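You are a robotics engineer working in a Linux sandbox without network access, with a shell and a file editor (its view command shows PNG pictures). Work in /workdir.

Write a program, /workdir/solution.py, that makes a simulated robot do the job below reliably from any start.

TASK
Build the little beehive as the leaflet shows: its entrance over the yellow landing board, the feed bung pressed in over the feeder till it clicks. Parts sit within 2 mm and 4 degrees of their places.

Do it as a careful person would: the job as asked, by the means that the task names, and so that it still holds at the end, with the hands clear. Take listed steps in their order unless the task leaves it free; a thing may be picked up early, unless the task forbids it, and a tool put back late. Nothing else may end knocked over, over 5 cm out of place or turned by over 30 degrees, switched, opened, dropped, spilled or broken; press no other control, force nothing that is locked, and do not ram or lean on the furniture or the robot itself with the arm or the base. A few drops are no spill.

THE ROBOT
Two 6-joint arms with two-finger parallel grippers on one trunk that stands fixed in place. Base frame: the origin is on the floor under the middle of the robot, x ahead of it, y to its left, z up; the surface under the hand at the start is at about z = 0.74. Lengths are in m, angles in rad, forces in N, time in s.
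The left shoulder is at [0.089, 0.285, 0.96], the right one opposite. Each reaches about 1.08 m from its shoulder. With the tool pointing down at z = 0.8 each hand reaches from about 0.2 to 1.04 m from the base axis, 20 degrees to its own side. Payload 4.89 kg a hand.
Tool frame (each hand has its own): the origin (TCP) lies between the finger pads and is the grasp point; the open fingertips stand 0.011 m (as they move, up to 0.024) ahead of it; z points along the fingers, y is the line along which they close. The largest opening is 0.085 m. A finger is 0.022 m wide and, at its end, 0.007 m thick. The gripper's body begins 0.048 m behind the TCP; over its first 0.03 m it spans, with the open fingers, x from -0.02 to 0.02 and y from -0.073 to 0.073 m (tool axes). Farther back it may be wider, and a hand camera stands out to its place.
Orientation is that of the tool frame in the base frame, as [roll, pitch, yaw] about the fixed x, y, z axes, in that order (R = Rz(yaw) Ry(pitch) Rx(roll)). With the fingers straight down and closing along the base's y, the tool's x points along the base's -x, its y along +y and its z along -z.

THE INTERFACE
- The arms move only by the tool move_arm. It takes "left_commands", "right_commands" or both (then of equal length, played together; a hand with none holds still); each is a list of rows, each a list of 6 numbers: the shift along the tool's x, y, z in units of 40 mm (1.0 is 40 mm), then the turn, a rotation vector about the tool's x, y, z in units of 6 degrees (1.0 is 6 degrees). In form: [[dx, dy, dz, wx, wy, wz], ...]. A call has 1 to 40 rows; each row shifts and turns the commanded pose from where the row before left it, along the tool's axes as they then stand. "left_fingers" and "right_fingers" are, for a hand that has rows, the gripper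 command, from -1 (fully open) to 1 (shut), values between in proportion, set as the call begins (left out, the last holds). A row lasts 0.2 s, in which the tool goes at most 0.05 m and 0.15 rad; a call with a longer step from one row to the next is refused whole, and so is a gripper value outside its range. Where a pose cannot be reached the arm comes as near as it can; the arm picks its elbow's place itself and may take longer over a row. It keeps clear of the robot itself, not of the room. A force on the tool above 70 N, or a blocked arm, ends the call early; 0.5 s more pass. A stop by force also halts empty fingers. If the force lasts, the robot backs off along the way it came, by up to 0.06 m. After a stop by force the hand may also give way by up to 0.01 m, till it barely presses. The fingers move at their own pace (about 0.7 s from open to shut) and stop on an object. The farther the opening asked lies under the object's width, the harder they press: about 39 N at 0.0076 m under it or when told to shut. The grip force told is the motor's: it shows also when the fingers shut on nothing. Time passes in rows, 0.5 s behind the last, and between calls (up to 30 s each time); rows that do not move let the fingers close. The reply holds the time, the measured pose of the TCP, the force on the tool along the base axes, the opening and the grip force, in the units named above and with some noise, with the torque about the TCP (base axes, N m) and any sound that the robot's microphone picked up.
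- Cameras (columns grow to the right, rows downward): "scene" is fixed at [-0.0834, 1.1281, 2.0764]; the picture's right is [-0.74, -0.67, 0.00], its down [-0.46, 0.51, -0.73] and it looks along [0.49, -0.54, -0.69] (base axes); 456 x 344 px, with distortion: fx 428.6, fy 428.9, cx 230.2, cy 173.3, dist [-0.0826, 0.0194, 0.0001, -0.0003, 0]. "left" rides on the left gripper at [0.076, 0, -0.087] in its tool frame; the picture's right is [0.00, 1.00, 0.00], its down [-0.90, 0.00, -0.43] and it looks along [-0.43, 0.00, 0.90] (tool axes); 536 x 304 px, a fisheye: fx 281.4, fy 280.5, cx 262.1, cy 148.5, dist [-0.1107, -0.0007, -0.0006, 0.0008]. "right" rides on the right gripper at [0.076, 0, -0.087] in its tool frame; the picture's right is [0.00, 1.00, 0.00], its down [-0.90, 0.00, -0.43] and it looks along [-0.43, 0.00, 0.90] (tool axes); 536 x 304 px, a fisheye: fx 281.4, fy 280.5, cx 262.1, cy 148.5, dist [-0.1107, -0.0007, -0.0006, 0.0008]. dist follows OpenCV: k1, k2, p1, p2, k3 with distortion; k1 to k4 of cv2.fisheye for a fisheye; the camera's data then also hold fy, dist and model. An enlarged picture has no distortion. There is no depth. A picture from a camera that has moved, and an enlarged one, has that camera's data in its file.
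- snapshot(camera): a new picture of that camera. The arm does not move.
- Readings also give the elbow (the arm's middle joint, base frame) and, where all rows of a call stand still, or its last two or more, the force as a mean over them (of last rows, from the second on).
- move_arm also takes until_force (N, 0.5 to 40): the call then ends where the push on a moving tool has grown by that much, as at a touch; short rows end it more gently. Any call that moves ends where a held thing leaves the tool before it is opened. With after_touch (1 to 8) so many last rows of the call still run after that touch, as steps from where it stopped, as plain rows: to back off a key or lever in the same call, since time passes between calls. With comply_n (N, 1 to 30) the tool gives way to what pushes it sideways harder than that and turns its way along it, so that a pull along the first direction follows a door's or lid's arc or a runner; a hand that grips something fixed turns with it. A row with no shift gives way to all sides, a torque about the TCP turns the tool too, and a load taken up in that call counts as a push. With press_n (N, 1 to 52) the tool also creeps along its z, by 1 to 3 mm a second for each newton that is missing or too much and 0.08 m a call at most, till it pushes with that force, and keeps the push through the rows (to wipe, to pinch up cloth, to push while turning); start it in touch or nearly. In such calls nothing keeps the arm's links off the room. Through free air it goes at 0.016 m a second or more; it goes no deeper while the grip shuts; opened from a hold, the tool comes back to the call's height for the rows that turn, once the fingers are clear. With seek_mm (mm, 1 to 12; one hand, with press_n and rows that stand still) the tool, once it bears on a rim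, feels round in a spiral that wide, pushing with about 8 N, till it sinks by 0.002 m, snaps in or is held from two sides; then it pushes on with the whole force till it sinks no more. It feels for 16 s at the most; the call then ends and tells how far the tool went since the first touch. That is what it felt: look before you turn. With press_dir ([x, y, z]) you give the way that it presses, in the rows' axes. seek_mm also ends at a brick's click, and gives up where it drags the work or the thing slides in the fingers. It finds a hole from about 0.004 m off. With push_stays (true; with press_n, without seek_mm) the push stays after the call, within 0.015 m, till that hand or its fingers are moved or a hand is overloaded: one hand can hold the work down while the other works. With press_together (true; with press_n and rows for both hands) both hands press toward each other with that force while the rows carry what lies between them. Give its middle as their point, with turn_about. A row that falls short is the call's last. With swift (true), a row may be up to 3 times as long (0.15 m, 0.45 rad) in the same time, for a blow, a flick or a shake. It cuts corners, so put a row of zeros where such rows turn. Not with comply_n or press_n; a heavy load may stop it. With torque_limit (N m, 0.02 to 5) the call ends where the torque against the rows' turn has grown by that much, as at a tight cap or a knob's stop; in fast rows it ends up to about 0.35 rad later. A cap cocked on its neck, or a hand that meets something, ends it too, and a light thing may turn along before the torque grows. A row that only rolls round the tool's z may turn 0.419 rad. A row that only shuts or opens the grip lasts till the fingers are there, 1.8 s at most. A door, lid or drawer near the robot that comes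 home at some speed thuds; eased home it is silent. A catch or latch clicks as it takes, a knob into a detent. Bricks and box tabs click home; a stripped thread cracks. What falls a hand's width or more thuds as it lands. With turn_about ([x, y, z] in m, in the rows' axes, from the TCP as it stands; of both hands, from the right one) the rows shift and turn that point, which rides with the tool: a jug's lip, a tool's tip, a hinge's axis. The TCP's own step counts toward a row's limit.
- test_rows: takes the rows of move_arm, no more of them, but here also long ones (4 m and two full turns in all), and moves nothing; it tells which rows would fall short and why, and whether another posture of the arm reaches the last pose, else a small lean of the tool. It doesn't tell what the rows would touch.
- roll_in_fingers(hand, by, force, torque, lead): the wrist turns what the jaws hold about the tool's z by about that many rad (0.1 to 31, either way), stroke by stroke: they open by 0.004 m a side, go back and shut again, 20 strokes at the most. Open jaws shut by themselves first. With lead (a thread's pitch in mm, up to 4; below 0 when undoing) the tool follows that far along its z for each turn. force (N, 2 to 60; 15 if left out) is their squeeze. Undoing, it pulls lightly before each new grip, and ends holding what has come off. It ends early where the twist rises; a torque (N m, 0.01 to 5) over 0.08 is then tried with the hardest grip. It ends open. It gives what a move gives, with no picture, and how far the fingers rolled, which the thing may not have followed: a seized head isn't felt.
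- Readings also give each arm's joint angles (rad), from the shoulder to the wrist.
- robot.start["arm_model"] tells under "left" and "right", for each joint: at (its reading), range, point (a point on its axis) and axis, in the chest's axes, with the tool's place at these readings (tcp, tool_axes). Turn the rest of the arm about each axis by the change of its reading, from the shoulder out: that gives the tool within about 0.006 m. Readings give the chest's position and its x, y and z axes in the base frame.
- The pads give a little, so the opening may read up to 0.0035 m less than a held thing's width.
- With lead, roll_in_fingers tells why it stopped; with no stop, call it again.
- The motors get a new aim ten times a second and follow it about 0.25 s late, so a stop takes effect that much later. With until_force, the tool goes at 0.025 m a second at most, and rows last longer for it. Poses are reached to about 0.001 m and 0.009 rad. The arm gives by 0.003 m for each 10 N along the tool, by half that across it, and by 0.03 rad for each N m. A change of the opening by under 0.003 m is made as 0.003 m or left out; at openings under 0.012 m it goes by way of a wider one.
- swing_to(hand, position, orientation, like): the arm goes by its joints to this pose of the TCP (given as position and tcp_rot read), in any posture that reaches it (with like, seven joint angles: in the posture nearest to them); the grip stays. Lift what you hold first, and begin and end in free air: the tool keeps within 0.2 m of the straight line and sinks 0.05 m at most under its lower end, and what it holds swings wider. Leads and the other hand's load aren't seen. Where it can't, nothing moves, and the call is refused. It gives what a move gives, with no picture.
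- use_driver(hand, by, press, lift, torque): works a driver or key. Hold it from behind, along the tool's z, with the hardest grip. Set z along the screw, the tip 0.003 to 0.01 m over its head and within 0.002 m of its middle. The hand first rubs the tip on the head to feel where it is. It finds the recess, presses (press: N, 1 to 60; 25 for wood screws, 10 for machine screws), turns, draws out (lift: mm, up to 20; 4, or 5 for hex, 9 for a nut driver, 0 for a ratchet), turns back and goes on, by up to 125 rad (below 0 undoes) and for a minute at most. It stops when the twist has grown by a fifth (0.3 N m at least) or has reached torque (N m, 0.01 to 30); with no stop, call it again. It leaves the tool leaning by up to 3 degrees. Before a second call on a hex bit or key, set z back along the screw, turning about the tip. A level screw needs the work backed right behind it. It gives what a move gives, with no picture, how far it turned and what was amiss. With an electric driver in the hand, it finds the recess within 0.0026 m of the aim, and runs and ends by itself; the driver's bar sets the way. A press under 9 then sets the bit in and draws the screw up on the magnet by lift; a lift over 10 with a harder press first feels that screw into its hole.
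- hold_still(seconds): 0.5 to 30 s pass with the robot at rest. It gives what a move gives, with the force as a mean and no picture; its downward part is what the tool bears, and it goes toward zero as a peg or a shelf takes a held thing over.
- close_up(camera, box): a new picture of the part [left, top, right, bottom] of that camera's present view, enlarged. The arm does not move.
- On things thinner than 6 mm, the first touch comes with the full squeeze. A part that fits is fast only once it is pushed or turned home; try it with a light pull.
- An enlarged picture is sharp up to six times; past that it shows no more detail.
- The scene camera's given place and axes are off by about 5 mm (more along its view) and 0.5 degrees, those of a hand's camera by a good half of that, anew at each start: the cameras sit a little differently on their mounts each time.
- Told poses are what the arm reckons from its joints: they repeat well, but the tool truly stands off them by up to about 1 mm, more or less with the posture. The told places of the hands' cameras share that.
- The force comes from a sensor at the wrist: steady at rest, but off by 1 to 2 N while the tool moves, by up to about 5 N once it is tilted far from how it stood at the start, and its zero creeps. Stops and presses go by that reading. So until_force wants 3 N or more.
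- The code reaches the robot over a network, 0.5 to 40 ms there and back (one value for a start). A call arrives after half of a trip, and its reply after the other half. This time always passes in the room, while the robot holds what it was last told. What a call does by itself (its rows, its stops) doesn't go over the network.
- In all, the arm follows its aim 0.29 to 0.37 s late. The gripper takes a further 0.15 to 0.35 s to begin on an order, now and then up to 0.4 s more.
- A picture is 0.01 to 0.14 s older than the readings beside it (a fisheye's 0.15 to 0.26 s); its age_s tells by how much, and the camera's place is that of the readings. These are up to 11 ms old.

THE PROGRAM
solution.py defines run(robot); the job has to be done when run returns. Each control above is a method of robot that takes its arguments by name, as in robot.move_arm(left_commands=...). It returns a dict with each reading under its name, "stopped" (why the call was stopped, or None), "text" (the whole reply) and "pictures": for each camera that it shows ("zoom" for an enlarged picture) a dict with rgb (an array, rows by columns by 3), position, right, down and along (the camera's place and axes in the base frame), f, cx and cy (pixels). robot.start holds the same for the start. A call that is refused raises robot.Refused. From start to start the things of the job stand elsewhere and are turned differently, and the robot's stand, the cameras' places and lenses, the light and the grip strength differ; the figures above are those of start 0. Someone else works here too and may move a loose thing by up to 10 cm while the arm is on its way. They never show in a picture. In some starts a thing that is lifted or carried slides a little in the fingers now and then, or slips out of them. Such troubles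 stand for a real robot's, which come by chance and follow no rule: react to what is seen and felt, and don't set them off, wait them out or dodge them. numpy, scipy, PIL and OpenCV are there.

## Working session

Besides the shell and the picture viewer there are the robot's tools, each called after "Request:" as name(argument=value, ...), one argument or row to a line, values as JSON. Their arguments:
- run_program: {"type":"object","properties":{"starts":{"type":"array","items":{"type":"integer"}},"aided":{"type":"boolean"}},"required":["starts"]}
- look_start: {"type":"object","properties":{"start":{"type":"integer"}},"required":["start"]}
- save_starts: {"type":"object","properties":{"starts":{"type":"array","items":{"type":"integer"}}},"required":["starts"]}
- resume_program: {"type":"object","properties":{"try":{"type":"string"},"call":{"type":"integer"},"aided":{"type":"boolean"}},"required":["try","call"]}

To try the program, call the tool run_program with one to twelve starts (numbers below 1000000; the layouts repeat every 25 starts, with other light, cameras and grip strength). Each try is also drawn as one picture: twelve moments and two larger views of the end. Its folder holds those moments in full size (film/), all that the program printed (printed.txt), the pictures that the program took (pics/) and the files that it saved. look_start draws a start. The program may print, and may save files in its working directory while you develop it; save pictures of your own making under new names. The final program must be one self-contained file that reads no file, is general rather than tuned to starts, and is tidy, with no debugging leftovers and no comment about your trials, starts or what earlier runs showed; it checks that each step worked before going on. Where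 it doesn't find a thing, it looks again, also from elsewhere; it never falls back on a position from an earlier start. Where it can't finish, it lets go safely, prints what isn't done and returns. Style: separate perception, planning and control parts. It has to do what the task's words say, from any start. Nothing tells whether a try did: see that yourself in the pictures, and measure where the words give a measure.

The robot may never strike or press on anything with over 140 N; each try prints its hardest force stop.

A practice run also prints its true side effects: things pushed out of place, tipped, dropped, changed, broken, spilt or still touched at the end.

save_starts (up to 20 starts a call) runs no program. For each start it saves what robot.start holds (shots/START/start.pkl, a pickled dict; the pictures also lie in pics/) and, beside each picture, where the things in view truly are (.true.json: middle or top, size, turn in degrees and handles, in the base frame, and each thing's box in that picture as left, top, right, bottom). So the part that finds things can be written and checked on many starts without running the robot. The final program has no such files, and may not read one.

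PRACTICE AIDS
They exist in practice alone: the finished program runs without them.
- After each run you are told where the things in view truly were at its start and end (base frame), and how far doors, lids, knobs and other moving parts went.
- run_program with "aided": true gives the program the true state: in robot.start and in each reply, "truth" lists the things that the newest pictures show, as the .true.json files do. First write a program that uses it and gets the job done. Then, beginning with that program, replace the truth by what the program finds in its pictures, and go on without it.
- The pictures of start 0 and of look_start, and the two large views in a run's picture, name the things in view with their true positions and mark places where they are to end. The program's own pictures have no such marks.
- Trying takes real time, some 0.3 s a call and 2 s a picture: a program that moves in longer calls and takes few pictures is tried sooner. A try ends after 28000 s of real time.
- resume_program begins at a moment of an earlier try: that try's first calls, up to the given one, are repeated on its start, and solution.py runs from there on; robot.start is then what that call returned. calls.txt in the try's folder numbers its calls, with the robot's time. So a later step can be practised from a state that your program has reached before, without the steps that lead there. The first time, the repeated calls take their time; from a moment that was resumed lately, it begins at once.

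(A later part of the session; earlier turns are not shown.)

View /tmp/b.png

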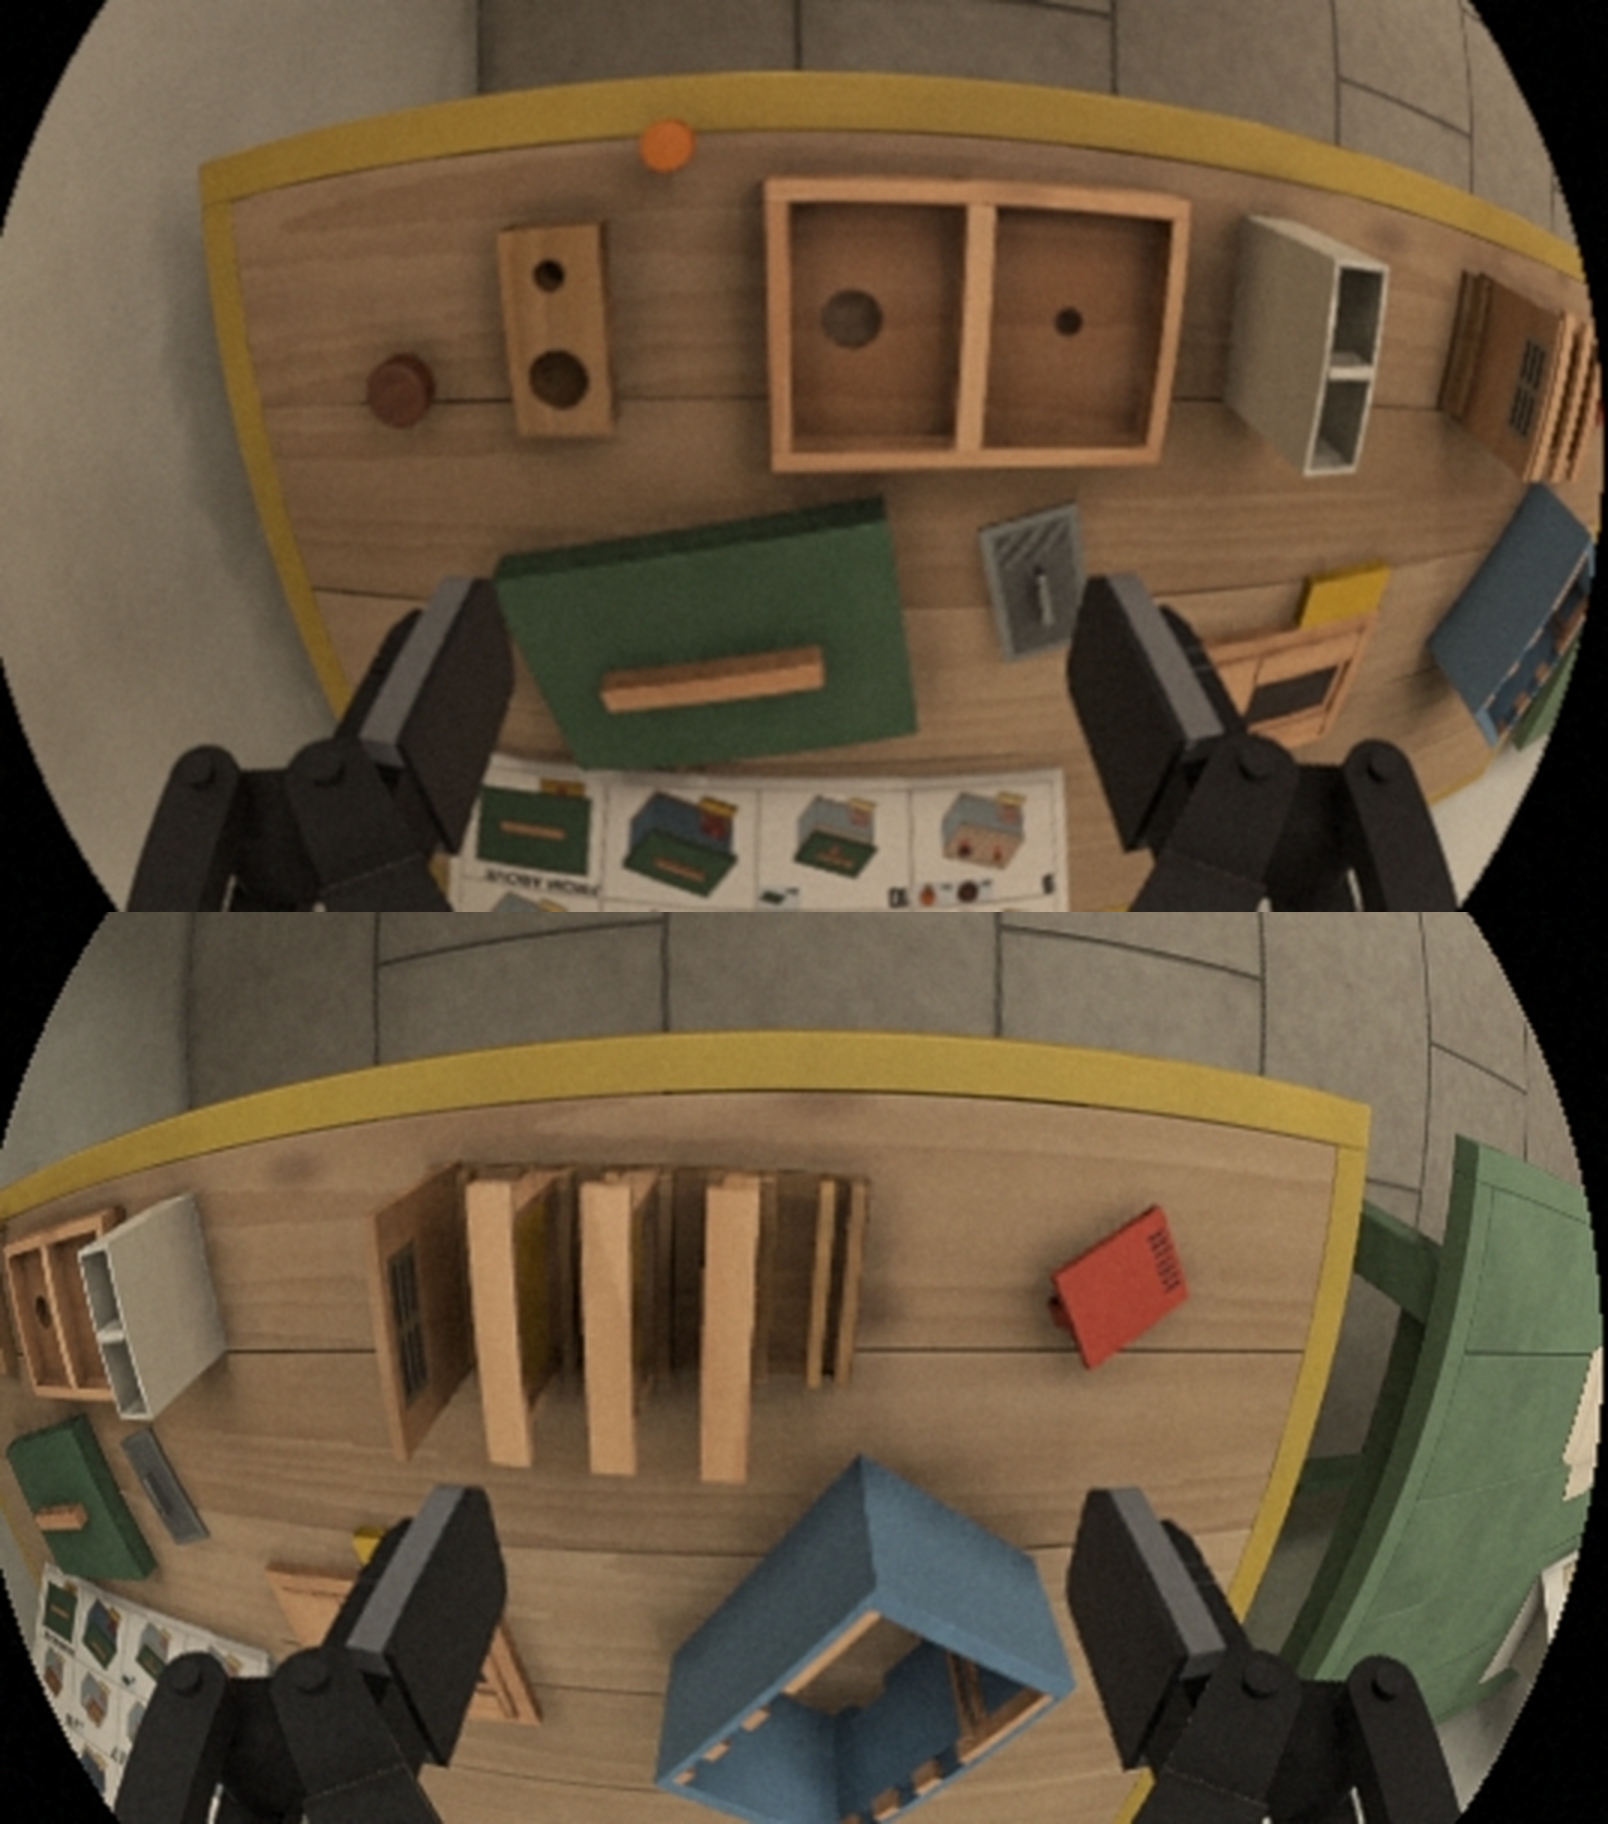

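```bash
cd /workdir; python3 - <<'E'
import json,glob,collections
D=collections.defaultdict(list)
for s in range(25):
    seen={}
    for c in ('scene','left','right'):
        t=json.load(open(f'shots/{s}/pics/000_{c}.true.json'))
        for th in t['things']:
            seen[(th['name'],tuple(th['centre']))]=th
    for k,th in seen.items(): D[th['name']].append((s,th))
for n,l in D.items():
    print(n)
    for s,th in l:
        print('  ',s,th['centre'],th['size'],th['yaw'],th['tilt'],th['foot_top_z'],{k:v for k,v in th.items() if k not in('name','centre','size','yaw','tilt','foot_top_z','box')} or '')
E
```

```text
hive floor
   0 [0.947, 0.124, 0.75] [0.194, 0.172, 0.02] -86.0 0 [0.74, 0.76] 
   1 [0.883, 0.086, 0.75] [0.194, 0.172, 0.02] 180.0 0 [0.74, 0.76] 
   2 [0.88, -0.005, 0.75] [0.194, 0.172, 0.02] 1.0 0 [0.74, 0.76] 
   3 [0.879, 0.017, 0.75] [0.194, 0.172, 0.02] 86.0 0 [0.74, 0.76] 
   4 [0.888, 0.104, 0.75] [0.194, 0.172, 0.02] 109.0 0 [0.74, 0.76] 
   5 [0.858, -0.071, 0.75] [0.194, 0.172, 0.02] 117.0 0 [0.74, 0.76] 
   6 [1.017, 0.03, 0.75] [0.194, 0.172, 0.02] 7.0 0 [0.74, 0.76] 
   7 [0.861, -0.013, 0.75] [0.194, 0.172, 0.02] -124.0 0 [0.74, 0.76] 
   8 [0.884, 0.019, 0.75] [0.194, 0.172, 0.02] 2.0 0 [0.74, 0.76] 
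   9 [0.908, 0.074, 0.75] [0.194, 0.172, 0.02] 15.0 0 [0.74, 0.76] 
   10 [0.964, 0.115, 0.75] [0.194, 0.172, 0.02] -24.0 0 [0.74, 0.76] 
   11 [0.963, 0.088, 0.75] [0.194, 0.172, 0.02] -169.0 0 [0.74, 0.76] 
   12 [0.956, 0.026, 0.75] [0.194, 0.172, 0.02] 109.0 0 [0.74, 0.76] 
   13 [0.89, -0.047, 0.75] [0.194, 0.172, 0.02] -4.0 0 [0.74, 0.76] 
   14 [0.894, 0.034, 0.75] [0.194, 0.172, 0.02] -81.0 0 [0.74, 0.76] 
   15 [0.899, -0.038, 0.75] [0.194, 0.172, 0.02] 57.0 0 [0.74, 0.76] 
   16 [0.862, -0.006, 0.75] [0.194, 0.172, 0.02] 16.0 0 [0.74, 0.76] 
   17 [0.815, -0.029, 0.75] [0.194, 0.172, 0.02] -81.0 0 [0.74, 0.76] 
   18 [0.9, 0.02, 0.75] [0.194, 0.172, 0.02] -18.0 0 [0.74, 0.76] 
   19 [0.907, -0.028, 0.75] [0.194, 0.172, 0.02] 146.0 0 [0.74, 0.76] 
   20 [0.89, -0.012, 0.75] [0.194, 0.172, 0.02] 39.0 0 [0.74, 0.76] 
   21 [0.872, 0.169, 0.75] [0.194, 0.172, 0.02] 102.0 0 [0.74, 0.76] 
   22 [0.966, -0.007, 0.75] [0.194, 0.172, 0.02] 94.0 0 [0.74, 0.76] 
   23 [0.993, 0.166, 0.75] [0.194, 0.172, 0.02] 142.0 0 [0.74, 0.76] 
   24 [0.927, -0.019, 0.75] [0.194, 0.172, 0.02] -64.0 0 [0.74, 0.76] 
mesh screen
   0 [0.851, -0.079, 0.749] [0.1, 0.056, 0.018] -163.0 0 [0.74, 0.758] 
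   1 [0.709, -0.02, 0.749] [0.1, 0.056, 0.018] 8.0 0 [0.74, 0.758] 
   2 [0.675, -0.101, 0.749] [0.1, 0.056, 0.018] 88.0 0 [0.74, 0.758] 
   3 [0.7, -0.066, 0.749] [0.1, 0.056, 0.018] 5.0 0 [0.74, 0.758] 
   4 [0.657, 0.024, 0.749] [0.1, 0.056, 0.018] -169.0 0 [0.74, 0.758] 
   5 [0.67, -0.135, 0.749] [0.1, 0.056, 0.018] -95.0 0 [0.74, 0.758] 
   6 [0.748, -0.051, 0.749] [0.1, 0.056, 0.018] -26.0 0 [0.74, 0.758] 
   7 [0.674, -0.09, 0.749] [0.1, 0.056, 0.018] -111.0 0 [0.74, 0.758] 
   8 [0.71, -0.074, 0.749] [0.1, 0.056, 0.018] 6.0 0 [0.74, 0.758] 
   9 [0.689, -0.038, 0.749] [0.1, 0.056, 0.018] 72.0 0 [0.74, 0.758] 
   10 [0.777, 0.013, 0.749] [0.1, 0.056, 0.018] -97.0 0 [0.74, 0.758] 
   11 [0.779, 0.111, 0.749] [0.1, 0.056, 0.018] 115.0 0 [0.74, 0.758] 
   12 [0.68, -0.012, 0.749] [0.1, 0.056, 0.018] -90.0 0 [0.74, 0.758] 
   13 [0.682, -0.05, 0.749] [0.1, 0.056, 0.018] 135.0 0 [0.74, 0.758] 
   14 [0.713, -0.004, 0.749] [0.1, 0.056, 0.018] -89.0 0 [0.74, 0.758] 
   15 [0.697, -0.14, 0.749] [0.1, 0.056, 0.018] -114.0 0 [0.74, 0.758] 
   16 [0.667, -0.086, 0.749] [0.1, 0.056, 0.018] -26.0 0 [0.74, 0.758] 
   17 [0.66, -0.122, 0.749] [0.1, 0.056, 0.018] 90.0 0 [0.74, 0.758] 
   18 [0.725, -0.066, 0.749] [0.1, 0.056, 0.018] -82.0 0 [0.74, 0.758] 
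   19 [0.715, -0.122, 0.749] [0.1, 0.056, 0.018] -98.0 0 [0.74, 0.758] 
   20 [0.633, -0.018, 0.749] [0.1, 0.056, 0.018] 6.0 0 [0.74, 0.758] 
   21 [0.673, 0.087, 0.749] [0.1, 0.056, 0.018] 128.0 0 [0.74, 0.758] 
   22 [0.807, -0.132, 0.749] [0.1, 0.056, 0.018] -87.0 0 [0.74, 0.758] 
   23 [0.744, 0.031, 0.749] [0.1, 0.056, 0.018] -59.0 0 [0.74, 0.758] 
   24 [0.699, -0.116, 0.749] [0.1, 0.056, 0.018] 95.0 0 [0.74, 0.758] 
hive body
   0 [0.916, 0.444, 0.795] [0.194, 0.145, 0.11] 144.0 0 [0.74, 0.85] 
   1 [0.954, 0.357, 0.795] [0.194, 0.145, 0.11] -34.0 0 [0.74, 0.85] 
   2 [0.898, 0.328, 0.795] [0.194, 0.145, 0.11] 99.0 0 [0.74, 0.85] 
   3 [1.026, 0.308, 0.795] [0.194, 0.145, 0.11] 175.0 0 [0.74, 0.85] 
   4 [0.874, 0.337, 0.795] [0.194, 0.145, 0.11] 5.0 0 [0.74, 0.85] 
   5 [0.914, 0.177, 0.795] [0.194, 0.145, 0.11] -160.0 0 [0.74, 0.85] 
   6 [0.919, 0.257, 0.795] [0.194, 0.145, 0.11] -106.0 0 [0.74, 0.85] 
   7 [0.995, 0.221, 0.795] [0.194, 0.145, 0.11] -174.0 0 [0.74, 0.85] 
   8 [0.96, 0.283, 0.795] [0.194, 0.145, 0.11] -95.0 0 [0.74, 0.85] 
   9 [0.948, 0.325, 0.795] [0.194, 0.145, 0.11] 141.0 0 [0.74, 0.85] 
   10 [0.976, 0.396, 0.795] [0.194, 0.145, 0.11] 113.0 0 [0.74, 0.85] 
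   11 [0.907, 0.288, 0.795] [0.194, 0.145, 0.11] -4.0 0 [0.74, 0.85] 
   12 [0.963, 0.305, 0.795] [0.194, 0.145, 0.11] -119.0 0 [0.74, 0.85] 
   13 [0.949, 0.314, 0.795] [0.194, 0.145, 0.11] -175.0 0 [0.74, 0.85] 
   14 [1.007, 0.27, 0.795] [0.194, 0.145, 0.11] -77.0 0 [0.74, 0.85] 
   15 [1.003, 0.231, 0.795] [0.194, 0.145, 0.11] -2.0 0 [0.74, 0.85] 
   16 [0.893, 0.262, 0.795] [0.194, 0.145, 0.11] 78.0 0 [0.74, 0.85] 
   17 [1.085, 0.122, 0.795] [0.194, 0.145, 0.11] -34.0 0 [0.74, 0.85] 
   18 [0.979, 0.289, 0.795] [0.194, 0.145, 0.11] 139.0 0 [0.74, 0.85] 
   19 [1.104, 0.187, 0.795] [0.194, 0.145, 0.11] 179.0 0 [0.74, 0.85] 
   20 [0.923, 0.353, 0.795] [0.194, 0.145, 0.11] -81.0 0 [0.74, 0.85] 
   21 [0.888, 0.403, 0.795] [0.194, 0.145, 0.11] -2.0 0 [0.74, 0.85] 
   22 [0.942, 0.307, 0.795] [0.194, 0.145, 0.11] 133.0 0 [0.74, 0.85] 
   23 [0.95, 0.422, 0.795] [0.194, 0.145, 0.11] -23.0 0 [0.74, 0.85] 
   24 [0.948, 0.296, 0.795] [0.194, 0.145, 0.11] 65.0 0 [0.74, 0.85] 
entrance slide
   0 [0.696, 0.568, 0.745] [0.054, 0.023, 0.074] 27.0 73 [0.723, 0.767] 
   1 [0.747, 0.551, 0.745] [0.054, 0.023, 0.074] 7.0 73 [0.723, 0.767] 
   2 [0.766, 0.421, 0.745] [0.054, 0.023, 0.074] -175.0 73 [0.723, 0.767] 
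   3 [0.769, 0.112, 0.745] [0.054, 0.023, 0.074] 163.0 73 [0.723, 0.767] 
   4 [0.702, 0.533, 0.755] [0.054, 0.023, 0.074] 142.0 95 [0.739, 0.771] 
   5 [0.975, 0.337, 0.745] [0.054, 0.023, 0.074] -137.0 73 [0.723, 0.767] 
   6 [0.773, 0.468, 0.745] [0.054, 0.023, 0.074] 96.0 73 [0.723, 0.767] 
   7 [0.783, 0.457, 0.745] [0.054, 0.023, 0.074] -84.0 73 [0.723, 0.767] 
   8 [0.693, 0.442, 0.745] [0.054, 0.023, 0.074] 57.0 73 [0.723, 0.767] 
   9 [0.757, 0.537, 0.745] [0.054, 0.023, 0.074] -123.0 73 [0.723, 0.767] 
   10 [0.774, 0.578, 0.745] [0.054, 0.023, 0.074] -111.0 73 [0.723, 0.767] 
   11 [0.797, 0.462, 0.745] [0.054, 0.023, 0.074] 165.0 73 [0.723, 0.767] 
   12 [0.803, 0.512, 0.745] [0.054, 0.023, 0.074] -129.0 73 [0.723, 0.767] 
   13 [0.8, 0.478, 0.745] [0.054, 0.023, 0.074] -89.0 73 [0.723, 0.767] 
   14 [0.9, 0.447, 0.745] [0.054, 0.023, 0.074] -149.0 73 [0.723, 0.767] 
   15 [0.792, 0.365, 0.759] [0.054, 0.023, 0.074] -32.0 50 [0.726, 0.791] 
   16 [0.678, 0.387, 0.745] [0.054, 0.023, 0.074] 138.0 73 [0.723, 0.767] 
   17 [0.675, 0.372, 0.745] [0.054, 0.023, 0.074] -147.0 73 [0.723, 0.767] 
   18 [0.685, 0.39, 0.755] [0.054, 0.023, 0.074] -159.0 95 [0.739, 0.771] 
   19 [0.875, 0.399, 0.745] [0.054, 0.023, 0.074] 180.0 73 [0.723, 0.767] 
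   20 [0.74, 0.412, 0.745] [0.054, 0.023, 0.074] 93.0 73 [0.723, 0.767] 
   21 [0.657, 0.604, 0.745] [0.054, 0.023, 0.074] 144.0 73 [0.723, 0.767] 
   22 [0.676, 0.387, 0.745] [0.054, 0.023, 0.074] -60.0 73 [0.723, 0.767] 
   23 [0.713, 0.583, 0.745] [0.054, 0.023, 0.074] -50.0 73 [0.723, 0.767] 
   24 [0.727, 0.429, 0.745] [0.054, 0.023, 0.074] -172.0 73 [0.723, 0.767] 
division board
   0 [0.685, 0.244, 0.796] [0.006, 0.108, 0.097] -94.0 0 [0.748, 0.845] 
   1 [0.739, 0.229, 0.796] [0.006, 0.108, 0.097] -86.0 0 [0.748, 0.845] 
   2 [0.734, 0.147, 0.796] [0.006, 0.108, 0.097] -87.0 0 [0.748, 0.845] 
   3 [0.719, 0.201, 0.796] [0.006, 0.108, 0.097] -97.0 0 [0.748, 0.845] 
   4 [0.695, 0.325, 0.796] [0.006, 0.108, 0.097] -89.0 0 [0.748, 0.845] 
   5 [0.722, 0.194, 0.796] [0.006, 0.108, 0.097] -87.0 0 [0.748, 0.845] 
   6 [0.735, 0.182, 0.796] [0.006, 0.108, 0.097] -90.0 0 [0.748, 0.845] 
   7 [0.825, 0.201, 0.796] [0.006, 0.108, 0.097] -51.0 0 [0.748, 0.845] 
   8 [0.739, 0.164, 0.796] [0.006, 0.108, 0.097] -89.0 0 [0.748, 0.845] 
   9 [0.689, 0.244, 0.796] [0.006, 0.108, 0.097] -112.0 0 [0.748, 0.845] 
   10 [0.76, 0.254, 0.796] [0.006, 0.108, 0.097] -83.0 0 [0.748, 0.845] 
   11 [0.698, 0.215, 0.796] [0.006, 0.108, 0.097] -98.0 0 [0.748, 0.845] 
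   12 [0.776, 0.213, 0.796] [0.006, 0.108, 0.097] -85.0 0 [0.748, 0.845] 
   13 [0.759, 0.179, 0.796] [0.006, 0.108, 0.097] -85.0 0 [0.748, 0.845] 
   14 [0.824, 0.216, 0.796] [0.006, 0.108, 0.097] -84.0 0 [0.748, 0.845] 
   15 [0.795, 0.172, 0.796] [0.006, 0.108, 0.097] -74.0 0 [0.748, 0.845] 
   16 [0.678, 0.132, 0.796] [0.006, 0.108, 0.097] -83.0 0 [0.748, 0.845] 
   17 [0.779, 0.206, 0.796] [0.006, 0.108, 0.097] -118.0 0 [0.748, 0.845] 
   18 [0.717, 0.186, 0.796] [0.006, 0.108, 0.097] -91.0 0 [0.748, 0.845] 
   19 [0.735, 0.132, 0.796] [0.006, 0.108, 0.097] -90.0 0 [0.748, 0.845] 
   20 [0.694, 0.178, 0.796] [0.006, 0.108, 0.097] -85.0 0 [0.748, 0.845] 
   21 [0.691, 0.326, 0.796] [0.006, 0.108, 0.097] -94.0 0 [0.748, 0.845] 
   22 [0.728, 0.159, 0.796] [0.006, 0.108, 0.097] -91.0 0 [0.748, 0.845] 
   23 [0.735, 0.282, 0.796] [0.006, 0.108, 0.097] -90.0 0 [0.748, 0.845] 
   24 [0.748, 0.172, 0.796] [0.006, 0.108, 0.097] -83.0 0 [0.748, 0.845] 
wax frame
   0 [0.694, 0.381, 0.788] [0.018, 0.121, 0.081] -94.0 0 [0.748, 0.829] 
   0 [0.691, 0.335, 0.788] [0.018, 0.121, 0.081] -94.0 0 [0.748, 0.829] 
   0 [0.688, 0.29, 0.788] [0.018, 0.121, 0.081] -94.0 0 [0.748, 0.829] 
   1 [0.731, 0.367, 0.788] [0.018, 0.121, 0.081] -86.0 0 [0.748, 0.829] 
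   1 [0.734, 0.321, 0.788] [0.018, 0.121, 0.081] -86.0 0 [0.748, 0.829] 
   1 [0.736, 0.275, 0.788] [0.018, 0.121, 0.081] -86.0 0 [0.748, 0.829] 
   2 [0.728, 0.285, 0.788] [0.018, 0.121, 0.081] -87.0 0 [0.748, 0.829] 
   2 [0.73, 0.239, 0.788] [0.018, 0.121, 0.081] -87.0 0 [0.748, 0.829] 
   2 [0.732, 0.193, 0.788] [0.018, 0.121, 0.081] -87.0 0 [0.748, 0.829] 
   3 [0.737, 0.338, 0.788] [0.018, 0.121, 0.081] -97.0 0 [0.748, 0.829] 
   3 [0.731, 0.293, 0.788] [0.018, 0.121, 0.081] -97.0 0 [0.748, 0.829] 
   3 [0.725, 0.247, 0.788] [0.018, 0.121, 0.081] -97.0 0 [0.748, 0.829] 
   4 [0.693, 0.463, 0.788] [0.018, 0.121, 0.081] -89.0 0 [0.748, 0.829] 
   4 [0.694, 0.417, 0.788] [0.018, 0.121, 0.081] -89.0 0 [0.748, 0.829] 
   4 [0.694, 0.371, 0.788] [0.018, 0.121, 0.081] -89.0 0 [0.748, 0.829] 
   5 [0.714, 0.331, 0.788] [0.018, 0.121, 0.081] -87.0 0 [0.748, 0.829] 
   5 [0.717, 0.285, 0.788] [0.018, 0.121, 0.081] -87.0 0 [0.748, 0.829] 
   5 [0.719, 0.239, 0.788] [0.018, 0.121, 0.081] -87.0 0 [0.748, 0.829] 
   6 [0.735, 0.32, 0.788] [0.018, 0.121, 0.081] -90.0 0 [0.748, 0.829] 
   6 [0.735, 0.274, 0.788] [0.018, 0.121, 0.081] -90.0 0 [0.748, 0.829] 
   6 [0.735, 0.228, 0.788] [0.018, 0.121, 0.081] -90.0 0 [0.748, 0.829] 
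   7 [0.739, 0.308, 0.788] [0.018, 0.121, 0.081] -51.0 0 [0.748, 0.829] 
   7 [0.768, 0.272, 0.788] [0.018, 0.121, 0.081] -51.0 0 [0.748, 0.829] 
   7 [0.796, 0.236, 0.788] [0.018, 0.121, 0.081] -51.0 0 [0.748, 0.829] 
   8 [0.738, 0.302, 0.788] [0.018, 0.121, 0.081] -89.0 0 [0.748, 0.829] 
   8 [0.738, 0.256, 0.788] [0.018, 0.121, 0.081] -89.0 0 [0.748, 0.829] 
   8 [0.739, 0.21, 0.788] [0.018, 0.121, 0.081] -89.0 0 [0.748, 0.829] 
   9 [0.741, 0.372, 0.788] [0.018, 0.121, 0.081] -112.0 0 [0.748, 0.829] 
   9 [0.724, 0.329, 0.788] [0.018, 0.121, 0.081] -112.0 0 [0.748, 0.829] 
   9 [0.706, 0.287, 0.788] [0.018, 0.121, 0.081] -112.0 0 [0.748, 0.829] 
   10 [0.744, 0.391, 0.788] [0.018, 0.121, 0.081] -83.0 0 [0.748, 0.829] 
   10 [0.749, 0.345, 0.788] [0.018, 0.121, 0.081] -83.0 0 [0.748, 0.829] 
   10 [0.755, 0.3, 0.788] [0.018, 0.121, 0.081] -83.0 0 [0.748, 0.829] 
   11 [0.718, 0.351, 0.788] [0.018, 0.121, 0.081] -98.0 0 [0.748, 0.829] 
   11 [0.711, 0.306, 0.788] [0.018, 0.121, 0.081] -98.0 0 [0.748, 0.829] 
   11 [0.705, 0.26, 0.788] [0.018, 0.121, 0.081] -98.0 0 [0.748, 0.829] 
   12 [0.764, 0.35, 0.788] [0.018, 0.121, 0.081] -85.0 0 [0.748, 0.829] 
   12 [0.768, 0.305, 0.788] [0.018, 0.121, 0.081] -85.0 0 [0.748, 0.829] 
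   12 [0.772, 0.259, 0.788] [0.018, 0.121, 0.081] -85.0 0 [0.748, 0.829] 
   13 [0.747, 0.316, 0.788] [0.018, 0.121, 0.081] -85.0 0 [0.748, 0.829] 
   13 [0.751, 0.271, 0.788] [0.018, 0.121, 0.081] -85.0 0 [0.748, 0.829] 
   13 [0.755, 0.225, 0.788] [0.018, 0.121, 0.081] -85.0 0 [0.748, 0.829] 
   14 [0.808, 0.354, 0.788] [0.018, 0.121, 0.081] -84.0 0 [0.748, 0.829] 
   14 [0.813, 0.308, 0.788] [0.018, 0.121, 0.081] -84.0 0 [0.748, 0.829] 
   14 [0.818, 0.262, 0.788] [0.018, 0.121, 0.081] -84.0 0 [0.748, 0.829] 
   15 [0.758, 0.305, 0.788] [0.018, 0.121, 0.081] -74.0 0 [0.748, 0.829] 
   15 [0.77, 0.261, 0.788] [0.018, 0.121, 0.081] -74.0 0 [0.748, 0.829] 
   15 [0.783, 0.216, 0.788] [0.018, 0.121, 0.081] -74.0 0 [0.748, 0.829] 
   16 [0.661, 0.269, 0.788] [0.018, 0.121, 0.081] -83.0 0 [0.748, 0.829] 
   16 [0.666, 0.223, 0.788] [0.018, 0.121, 0.081] -83.0 0 [0.748, 0.829] 
   16 [0.672, 0.178, 0.788] [0.018, 0.121, 0.081] -83.0 0 [0.748, 0.829] 
   17 [0.843, 0.329, 0.788] [0.018, 0.121, 0.081] -118.0 0 [0.748, 0.829] 
   17 [0.822, 0.288, 0.788] [0.018, 0.121, 0.081] -118.0 0 [0.748, 0.829] 
   17 [0.8, 0.247, 0.788] [0.018, 0.121, 0.081] -118.0 0 [0.748, 0.829] 
   18 [0.719, 0.324, 0.788] [0.018, 0.121, 0.081] -91.0 0 [0.748, 0.829] 
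   18 [0.718, 0.278, 0.788] [0.018, 0.121, 0.081] -91.0 0 [0.748, 0.829] 
   18 [0.718, 0.232, 0.788] [0.018, 0.121, 0.081] -91.0 0 [0.748, 0.829] 
   19 [0.735, 0.27, 0.788] [0.018, 0.121, 0.081] -90.0 0 [0.748, 0.829] 
   19 [0.735, 0.224, 0.788] [0.018, 0.121, 0.081] -90.0 0 [0.748, 0.829] 
   19 [0.735, 0.178, 0.788] [0.018, 0.121, 0.081] -90.0 0 [0.748, 0.829] 
   20 [0.683, 0.316, 0.788] [0.018, 0.121, 0.081] -85.0 0 [0.748, 0.829] 
   20 [0.687, 0.27, 0.788] [0.018, 0.121, 0.081] -85.0 0 [0.748, 0.829] 
   20 [0.691, 0.224, 0.788] [0.018, 0.121, 0.081] -85.0 0 [0.748, 0.829] 
   21 [0.701, 0.464, 0.788] [0.018, 0.121, 0.081] -94.0 0 [0.748, 0.829] 
   21 [0.697, 0.418, 0.788] [0.018, 0.121, 0.081] -94.0 0 [0.748, 0.829] 
   21 [0.694, 0.372, 0.788] [0.018, 0.121, 0.081] -94.0 0 [0.748, 0.829] 
   22 [0.731, 0.297, 0.788] [0.018, 0.121, 0.081] -91.0 0 [0.748, 0.829] 
   22 [0.73, 0.251, 0.788] [0.018, 0.121, 0.081] -91.0 0 [0.748, 0.829] 
   22 [0.729, 0.205, 0.788] [0.018, 0.121, 0.081] -91.0 0 [0.748, 0.829] 
   23 [0.735, 0.42, 0.788] [0.018, 0.121, 0.081] -90.0 0 [0.748, 0.829] 
   23 [0.735, 0.374, 0.788] [0.018, 0.121, 0.081] -90.0 0 [0.748, 0.829] 
   23 [0.735, 0.328, 0.788] [0.018, 0.121, 0.081] -90.0 0 [0.748, 0.829] 
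   24 [0.732, 0.309, 0.788] [0.018, 0.121, 0.081] -83.0 0 [0.748, 0.829] 
   24 [0.737, 0.263, 0.788] [0.018, 0.121, 0.081] -83.0 0 [0.748, 0.829] 
   24 [0.743, 0.218, 0.788] [0.018, 0.121, 0.081] -83.0 0 [0.748, 0.829] 
fondant feeder
   0 [0.682, 0.034, 0.788] [0.038, 0.104, 0.096] 93.0 0 [0.74, 0.836] 
   1 [0.723, 0.084, 0.788] [0.038, 0.104, 0.096] -12.0 0 [0.74, 0.836] 
   2 [0.706, 0.05, 0.788] [0.038, 0.104, 0.096] 8.0 0 [0.74, 0.836] 
   3 [0.66, 0.089, 0.788] [0.038, 0.104, 0.096] -8.0 0 [0.74, 0.836] 
   4 [0.688, 0.125, 0.788] [0.038, 0.104, 0.096] -65.0 0 [0.74, 0.836] 
   5 [0.666, 0.098, 0.788] [0.038, 0.104, 0.096] 52.0 0 [0.74, 0.836] 
   6 [0.73, 0.076, 0.788] [0.038, 0.104, 0.096] 160.0 0 [0.74, 0.836] 
   7 [0.639, 0.06, 0.788] [0.038, 0.104, 0.096] -37.0 0 [0.74, 0.836] 
   8 [0.703, 0.029, 0.788] [0.038, 0.104, 0.096] -12.0 0 [0.74, 0.836] 
   9 [0.658, 0.096, 0.788] [0.038, 0.104, 0.096] 23.0 0 [0.74, 0.836] 
   10 [0.689, 0.147, 0.788] [0.038, 0.104, 0.096] 46.0 0 [0.74, 0.836] 
   11 [0.651, 0.063, 0.788] [0.038, 0.104, 0.096] -176.0 0 [0.74, 0.836] 
   12 [0.727, 0.096, 0.788] [0.038, 0.104, 0.096] -120.0 0 [0.74, 0.836] 
   13 [0.909, 0.144, 0.788] [0.038, 0.104, 0.096] 76.0 0 [0.74, 0.836] 
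   14 [0.683, 0.089, 0.788] [0.038, 0.104, 0.096] -89.0 0 [0.74, 0.836] 
   15 [0.681, 0.063, 0.788] [0.038, 0.104, 0.096] 1.0 0 [0.74, 0.836] 
   16 [0.675, 0.031, 0.788] [0.038, 0.104, 0.096] -127.0 0 [0.74, 0.836] 
   17 [0.669, 0.01, 0.788] [0.038, 0.104, 0.096] -169.0 0 [0.74, 0.836] 
   18 [0.721, 0.096, 0.788] [0.038, 0.104, 0.096] 0.0 0 [0.74, 0.836] 
   19 [0.695, 0.011, 0.788] [0.038, 0.104, 0.096] -161.0 0 [0.74, 0.836] 
   20 [0.691, 0.087, 0.788] [0.038, 0.104, 0.096] -88.0 0 [0.74, 0.836] 
   21 [0.688, 0.209, 0.788] [0.038, 0.104, 0.096] -67.0 0 [0.74, 0.836] 
   22 [0.729, 0.062, 0.788] [0.038, 0.104, 0.096] 27.0 0 [0.74, 0.836] 
   23 [0.745, 0.16, 0.788] [0.038, 0.104, 0.096] 177.0 0 [0.74, 0.836] 
   24 [0.709, 0.032, 0.788] [0.038, 0.104, 0.096] -32.0 0 [0.74, 0.836] 
crown board
   0 [0.693, -0.131, 0.755] [0.194, 0.134, 0.03] -89.0 0 [0.74, 0.77] 
   1 [0.72, -0.193, 0.755] [0.194, 0.134, 0.03] -90.0 0 [0.74, 0.77] 
   2 [0.734, -0.271, 0.755] [0.194, 0.134, 0.03] -84.0 0 [0.74, 0.77] 
   3 [0.715, -0.286, 0.755] [0.194, 0.134, 0.03] -91.0 0 [0.74, 0.77] 
   4 [0.703, -0.15, 0.755] [0.194, 0.134, 0.03] -88.0 0 [0.74, 0.77] 
   5 [0.69, -0.315, 0.755] [0.194, 0.134, 0.03] -90.0 0 [0.74, 0.77] 
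   6 [0.74, -0.241, 0.755] [0.194, 0.134, 0.03] -98.0 0 [0.74, 0.77] 
   7 [0.695, -0.282, 0.755] [0.194, 0.134, 0.03] -94.0 0 [0.74, 0.77] 
   8 [0.72, -0.264, 0.755] [0.194, 0.134, 0.03] -89.0 0 [0.74, 0.77] 
   9 [0.673, -0.226, 0.755] [0.194, 0.134, 0.03] -85.0 0 [0.74, 0.77] 
   10 [0.754, -0.155, 0.755] [0.194, 0.134, 0.03] -91.0 0 [0.74, 0.77] 
   11 [0.678, -0.18, 0.755] [0.194, 0.134, 0.03] -85.0 0 [0.74, 0.77] 
   12 [0.731, -0.215, 0.755] [0.194, 0.134, 0.03] -87.0 0 [0.74, 0.77] 
   13 [0.684, -0.276, 0.755] [0.194, 0.134, 0.03] -97.0 0 [0.74, 0.77] 
   14 [0.745, -0.218, 0.755] [0.194, 0.134, 0.03] -92.0 0 [0.74, 0.77] 
   15 [0.723, -0.322, 0.755] [0.194, 0.134, 0.03] -86.0 0 [0.74, 0.77] 
   16 [0.682, -0.275, 0.755] [0.194, 0.134, 0.03] -99.0 0 [0.74, 0.77] 
   17 [0.69, -0.315, 0.755] [0.194, 0.134, 0.03] -90.0 0 [0.74, 0.77] 
   18 [0.723, -0.239, 0.755] [0.194, 0.134, 0.03] 94.0 0 [0.74, 0.77] 
   19 [0.723, -0.297, 0.755] [0.194, 0.134, 0.03] 85.0 0 [0.74, 0.77] 
   20 [0.667, -0.28, 0.755] [0.194, 0.134, 0.03] -91.0 0 [0.74, 0.77] 
   21 [0.69, -0.115, 0.755] [0.194, 0.134, 0.03] -90.0 0 [0.74, 0.77] 
   22 [0.773, -0.303, 0.755] [0.194, 0.134, 0.03] -89.0 0 [0.74, 0.77] 
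   23 [0.729, -0.153, 0.755] [0.194, 0.134, 0.03] -84.0 0 [0.74, 0.77] 
   24 [0.748, -0.286, 0.755] [0.194, 0.134, 0.03] -88.0 0 [0.74, 0.77] 
cell plug
   0 [0.611, -0.269, 0.757] [0.022, 0.022, 0.035] -145.0 0 [0.74, 0.775] 
   1 [0.691, -0.333, 0.757] [0.022, 0.022, 0.035] 173.0 0 [0.74, 0.775] 
   2 [0.883, -0.429, 0.757] [0.022, 0.022, 0.035] -167.0 0 [0.74, 0.775] 
   3 [0.695, -0.499, 0.757] [0.022, 0.022, 0.035] 74.0 0 [0.74, 0.775] 
   4 [0.593, -0.178, 0.757] [0.022, 0.022, 0.035] 129.0 0 [0.74, 0.775] 
   5 [0.715, -0.579, 0.757] [0.022, 0.022, 0.035] 120.0 0 [0.74, 0.775] 
   6 [0.759, -0.49, 0.757] [0.022, 0.022, 0.035] 112.0 0 [0.74, 0.775] 
   7 [0.864, -0.44, 0.757] [0.022, 0.022, 0.035] -177.0 0 [0.74, 0.775] 
   8 [0.94, -0.471, 0.757] [0.022, 0.022, 0.035] 85.0 0 [0.74, 0.775] 
   9 [0.808, -0.429, 0.757] [0.022, 0.022, 0.035] 60.0 0 [0.74, 0.775] 
   10 [0.784, -0.396, 0.757] [0.022, 0.022, 0.035] 107.0 0 [0.74, 0.775] 
   11 [0.85, -0.299, 0.757] [0.022, 0.022, 0.035] -54.0 0 [0.74, 0.775] 
   12 [0.66, -0.372, 0.757] [0.022, 0.022, 0.035] -21.0 0 [0.74, 0.775] 
   13 [0.932, -0.415, 0.757] [0.022, 0.022, 0.035] -13.0 0 [0.74, 0.775] 
   14 [0.717, -0.464, 0.757] [0.022, 0.022, 0.035] -50.0 0 [0.74, 0.775] 
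   15 [0.713, -0.536, 0.757] [0.022, 0.022, 0.035] 132.0 0 [0.74, 0.775] 
   16 [0.73, -0.541, 0.757] [0.022, 0.022, 0.035] -9.0 0 [0.74, 0.775] 
   17 [0.593, -0.456, 0.757] [0.022, 0.022, 0.035] 155.0 0 [0.74, 0.775] 
   18 [0.665, -0.375, 0.757] [0.022, 0.022, 0.035] 37.0 0 [0.74, 0.775] 
   19 [0.701, -0.515, 0.757] [0.022, 0.022, 0.035] 45.0 0 [0.74, 0.775] 
   20 [0.653, -0.493, 0.757] [0.022, 0.022, 0.035] 173.0 0 [0.74, 0.775] 
   21 [0.588, 0.019, 0.757] [0.022, 0.022, 0.035] 144.0 0 [0.74, 0.775] 
   22 [0.659, -0.419, 0.757] [0.022, 0.022, 0.035] 123.0 0 [0.74, 0.775] 
   23 [0.824, -0.391, 0.757] [0.022, 0.022, 0.035] 85.0 0 [0.74, 0.775] 
   24 [0.827, -0.549, 0.757] [0.022, 0.022, 0.035] -137.0 0 [0.74, 0.775] 
hive roof
   0 [0.883, -0.262, 0.764] [0.212, 0.152, 0.048] -79.0 0 [0.74, 0.788] 
   1 [0.923, -0.208, 0.764] [0.212, 0.152, 0.048] -95.0 0 [0.74, 0.788] 
   2 [0.923, -0.244, 0.764] [0.212, 0.152, 0.048] -93.0 0 [0.74, 0.788] 
   3 [0.878, -0.249, 0.764] [0.212, 0.152, 0.048] -92.0 0 [0.74, 0.788] 
   4 [0.877, -0.147, 0.764] [0.212, 0.152, 0.048] -92.0 0 [0.74, 0.788] 
   5 [0.897, -0.351, 0.764] [0.212, 0.152, 0.048] -67.0 0 [0.74, 0.788] 
   6 [0.951, -0.296, 0.764] [0.212, 0.152, 0.048] 81.0 0 [0.74, 0.788] 
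   7 [0.865, -0.27, 0.764] [0.212, 0.152, 0.048] -90.0 0 [0.74, 0.788] 
   8 [0.924, -0.295, 0.764] [0.212, 0.152, 0.048] -97.0 0 [0.74, 0.788] 
   9 [0.896, -0.227, 0.764] [0.212, 0.152, 0.048] 86.0 0 [0.74, 0.788] 
   10 [0.924, -0.156, 0.764] [0.212, 0.152, 0.048] -87.0 0 [0.74, 0.788] 
   11 [0.906, -0.151, 0.764] [0.212, 0.152, 0.048] -7.0 0 [0.74, 0.788] 
   12 [0.949, -0.24, 0.764] [0.212, 0.152, 0.048] -2.0 0 [0.74, 0.788] 
   13 [0.87, -0.267, 0.764] [0.212, 0.152, 0.048] -89.0 0 [0.74, 0.788] 
   14 [0.949, -0.229, 0.764] [0.212, 0.152, 0.048] -67.0 0 [0.74, 0.788] 
   15 [0.907, -0.353, 0.764] [0.212, 0.152, 0.048] -94.0 0 [0.74, 0.788] 
   16 [0.918, -0.409, 0.764] [0.212, 0.152, 0.048] -85.0 0 [0.74, 0.788] 
   17 [0.869, -0.349, 0.764] [0.212, 0.152, 0.048] -100.0 0 [0.74, 0.788] 
   18 [0.936, -0.226, 0.764] [0.212, 0.152, 0.048] -93.0 0 [0.74, 0.788] 
   19 [0.937, -0.296, 0.764] [0.212, 0.152, 0.048] 9.0 0 [0.74, 0.788] 
   20 [0.925, -0.365, 0.764] [0.212, 0.152, 0.048] 84.0 0 [0.74, 0.788] 
   21 [0.891, -0.204, 0.764] [0.212, 0.152, 0.048] -107.0 0 [0.74, 0.788] 
   22 [0.96, -0.291, 0.764] [0.212, 0.152, 0.048] -89.0 0 [0.74, 0.788] 
   23 [0.945, -0.165, 0.764] [0.212, 0.152, 0.048] -83.0 0 [0.74, 0.788] 
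   24 [0.941, -0.281, 0.764] [0.212, 0.152, 0.048] -88.0 0 [0.74, 0.788] 
feed bung
   0 [0.722, -0.414, 0.753] [0.036, 0.036, 0.027] -74.0 0 [0.74, 0.767] 
   1 [0.684, -0.425, 0.753] [0.036, 0.036, 0.027] 81.0 0 [0.74, 0.767] 
   2 [0.71, -0.534, 0.753] [0.036, 0.036, 0.027] -93.0 0 [0.74, 0.767] 
   3 [0.769, -0.504, 0.753] [0.036, 0.036, 0.027] 114.0 0 [0.74, 0.767] 
   4 [0.808, -0.315, 0.753] [0.036, 0.036, 0.027] -146.0 0 [0.74, 0.767] 
   5 [0.61, -0.447, 0.753] [0.036, 0.036, 0.027] -160.0 0 [0.74, 0.767] 
   6 [0.927, -0.132, 0.753] [0.036, 0.036, 0.027] -88.0 0 [0.74, 0.767] 
   7 [0.789, -0.463, 0.753] [0.036, 0.036, 0.027] 24.0 0 [0.74, 0.767] 
   8 [0.713, -0.5, 0.753] [0.036, 0.036, 0.027] 46.0 0 [0.74, 0.767] 
   9 [0.709, -0.462, 0.753] [0.036, 0.036, 0.027] -94.0 0 [0.74, 0.767] 
   10 [0.841, -0.318, 0.753] [0.036, 0.036, 0.027] -114.0 0 [0.74, 0.767] 
   11 [0.616, -0.37, 0.753] [0.036, 0.036, 0.027] -83.0 0 [0.74, 0.767] 
   12 [0.839, -0.366, 0.753] [0.036, 0.036, 0.027] 4.0 0 [0.74, 0.767] 
   13 [0.741, -0.509, 0.753] [0.036, 0.036, 0.027] -54.0 0 [0.74, 0.767] 
   14 [0.843, -0.416, 0.753] [0.036, 0.036, 0.027] -15.0 0 [0.74, 0.767] 
   15 [0.656, -0.473, 0.753] [0.036, 0.036, 0.027] -83.0 0 [0.74, 0.767] 
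   16 [0.863, -0.208, 0.753] [0.036, 0.036, 0.027] 21.0 0 [0.74, 0.767] 
   17 [0.611, -0.521, 0.753] [0.036, 0.036, 0.027] -71.0 0 [0.74, 0.767] 
   18 [0.792, -0.51, 0.753] [0.036, 0.036, 0.027] -132.0 0 [0.74, 0.767] 
   19 [0.723, -0.566, 0.753] [0.036, 0.036, 0.027] 2.0 0 [0.74, 0.767] 
   20 [0.769, -0.502, 0.753] [0.036, 0.036, 0.027] 87.0 0 [0.74, 0.767] 
   21 [0.725, -0.304, 0.753] [0.036, 0.036, 0.027] 100.0 0 [0.74, 0.767] 
   22 [0.868, -0.529, 0.753] [0.036, 0.036, 0.027] 32.0 0 [0.74, 0.767] 
   23 [0.827, -0.336, 0.753] [0.036, 0.036, 0.027] -8.0 0 [0.74, 0.767] 
   24 [0.77, -0.12, 0.753] [0.036, 0.036, 0.027] -16.0 0 [0.74, 0.767] 
frame rack
   0 [0.691, 0.331, 0.751] [0.214, 0.1, 0.022] -94.0 0 [0.74, 0.762] 
   1 [0.734, 0.317, 0.751] [0.214, 0.1, 0.022] -86.0 0 [0.74, 0.762] 
   2 [0.73, 0.235, 0.751] [0.214, 0.1, 0.022] -87.0 0 [0.74, 0.762] 
   3 [0.731, 0.289, 0.751] [0.214, 0.1, 0.022] -97.0 0 [0.74, 0.762] 
   4 [0.694, 0.413, 0.751] [0.214, 0.1, 0.022] -89.0 0 [0.74, 0.762] 
   5 [0.717, 0.281, 0.751] [0.214, 0.1, 0.022] -87.0 0 [0.74, 0.762] 
   6 [0.735, 0.27, 0.751] [0.214, 0.1, 0.022] -90.0 0 [0.74, 0.762] 
   7 [0.77, 0.269, 0.751] [0.214, 0.1, 0.022] -51.0 0 [0.74, 0.762] 
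   8 [0.738, 0.252, 0.751] [0.214, 0.1, 0.022] -89.0 0 [0.74, 0.762] 
   9 [0.722, 0.326, 0.751] [0.214, 0.1, 0.022] -112.0 0 [0.74, 0.762] 
   10 [0.75, 0.341, 0.751] [0.214, 0.1, 0.022] -83.0 0 [0.74, 0.762] 
   11 [0.711, 0.302, 0.751] [0.214, 0.1, 0.022] -98.0 0 [0.74, 0.762] 
   12 [0.769, 0.301, 0.751] [0.214, 0.1, 0.022] -85.0 0 [0.74, 0.762] 
   13 [0.752, 0.267, 0.751] [0.214, 0.1, 0.022] -85.0 0 [0.74, 0.762] 
   14 [0.814, 0.304, 0.751] [0.214, 0.1, 0.022] -84.0 0 [0.74, 0.762] 
   15 [0.771, 0.257, 0.751] [0.214, 0.1, 0.022] -74.0 0 [0.74, 0.762] 
   16 [0.667, 0.219, 0.751] [0.214, 0.1, 0.022] -83.0 0 [0.74, 0.762] 
   17 [0.82, 0.284, 0.751] [0.214, 0.1, 0.022] -118.0 0 [0.74, 0.762] 
   18 [0.718, 0.274, 0.751] [0.214, 0.1, 0.022] -91.0 0 [0.74, 0.762] 
   19 [0.735, 0.22, 0.751] [0.214, 0.1, 0.022] -90.0 0 [0.74, 0.762] 
   20 [0.687, 0.266, 0.751] [0.214, 0.1, 0.022] -85.0 0 [0.74, 0.762] 
   21 [0.697, 0.414, 0.751] [0.214, 0.1, 0.022] -94.0 0 [0.74, 0.762] 
   22 [0.73, 0.247, 0.751] [0.214, 0.1, 0.022] -91.0 0 [0.74, 0.762] 
   23 [0.735, 0.37, 0.751] [0.214, 0.1, 0.022] -90.0 0 [0.74, 0.762] 
   24 [0.738, 0.259, 0.751] [0.214, 0.1, 0.022] -83.0 0 [0.74, 0.762] 
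bung block
   0 [0.695, -0.325, 0.752] [0.048, 0.1, 0.024] -90.0 0 [0.74, 0.764] 
   1 [0.745, -0.375, 0.752] [0.048, 0.1, 0.024] -90.0 0 [0.74, 0.764] 
   2 [0.75, -0.462, 0.752] [0.048, 0.1, 0.024] -55.0 0 [0.74, 0.764] 
   3 [0.695, -0.425, 0.752] [0.048, 0.1, 0.024] -90.0 0 [0.74, 0.764] 
   4 [0.695, -0.325, 0.752] [0.048, 0.1, 0.024] -90.0 0 [0.74, 0.764] 
   6 [0.745, -0.425, 0.752] [0.048, 0.1, 0.024] -90.0 0 [0.74, 0.764] 
   7 [0.695, -0.425, 0.752] [0.048, 0.1, 0.024] -90.0 0 [0.74, 0.764] 
   8 [0.745, -0.425, 0.752] [0.048, 0.1, 0.024] -90.0 0 [0.74, 0.764] 
   9 [0.695, -0.375, 0.752] [0.048, 0.1, 0.024] -90.0 0 [0.74, 0.764] 
   10 [0.745, -0.325, 0.752] [0.048, 0.1, 0.024] -90.0 0 [0.74, 0.764] 
   11 [0.695, -0.375, 0.752] [0.048, 0.1, 0.024] -90.0 0 [0.74, 0.764] 
   12 [0.745, -0.375, 0.752] [0.048, 0.1, 0.024] -90.0 0 [0.74, 0.764] 
   13 [0.695, -0.425, 0.752] [0.048, 0.1, 0.024] -90.0 0 [0.74, 0.764] 
   14 [0.745, -0.375, 0.752] [0.048, 0.1, 0.024] -90.0 0 [0.74, 0.764] 
   15 [0.745, -0.475, 0.752] [0.048, 0.1, 0.024] -90.0 0 [0.74, 0.764] 
   16 [0.695, -0.425, 0.752] [0.048, 0.1, 0.024] -90.0 0 [0.74, 0.764] 
   17 [0.695, -0.475, 0.752] [0.048, 0.1, 0.024] -90.0 0 [0.74, 0.764] 
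   18 [0.745, -0.425, 0.752] [0.048, 0.1, 0.024] -90.0 0 [0.74, 0.764] 
   19 [0.745, -0.475, 0.752] [0.048, 0.1, 0.024] -90.0 0 [0.74, 0.764] 
   20 [0.695, -0.425, 0.752] [0.048, 0.1, 0.024] -90.0 0 [0.74, 0.764] 
   21 [0.666, -0.27, 0.752] [0.048, 0.1, 0.024] -81.0 0 [0.74, 0.764] 
   23 [0.745, -0.325, 0.752] [0.048, 0.1, 0.024] -90.0 0 [0.74, 0.764] 
   24 [0.745, -0.425, 0.752] [0.048, 0.1, 0.024] -90.0 0 [0.74, 0.764] 
```

```bash
cd /workdir; python3 - <<'E'
from PIL import Image, ImageDraw
W=Image.new('RGB',(456*4,344*4))
for s in range(16):
    im=Image.open(f'shots/{s}/pics/000_scene.png').convert('RGB')
    ImageDraw.Draw(im).text((5,5),str(s),fill=(255,0,0))
    W.paste(im,((s%4)*456,(s//4)*344))
W.save('/tmp/a.png')
E
```

```text
(no output)
```

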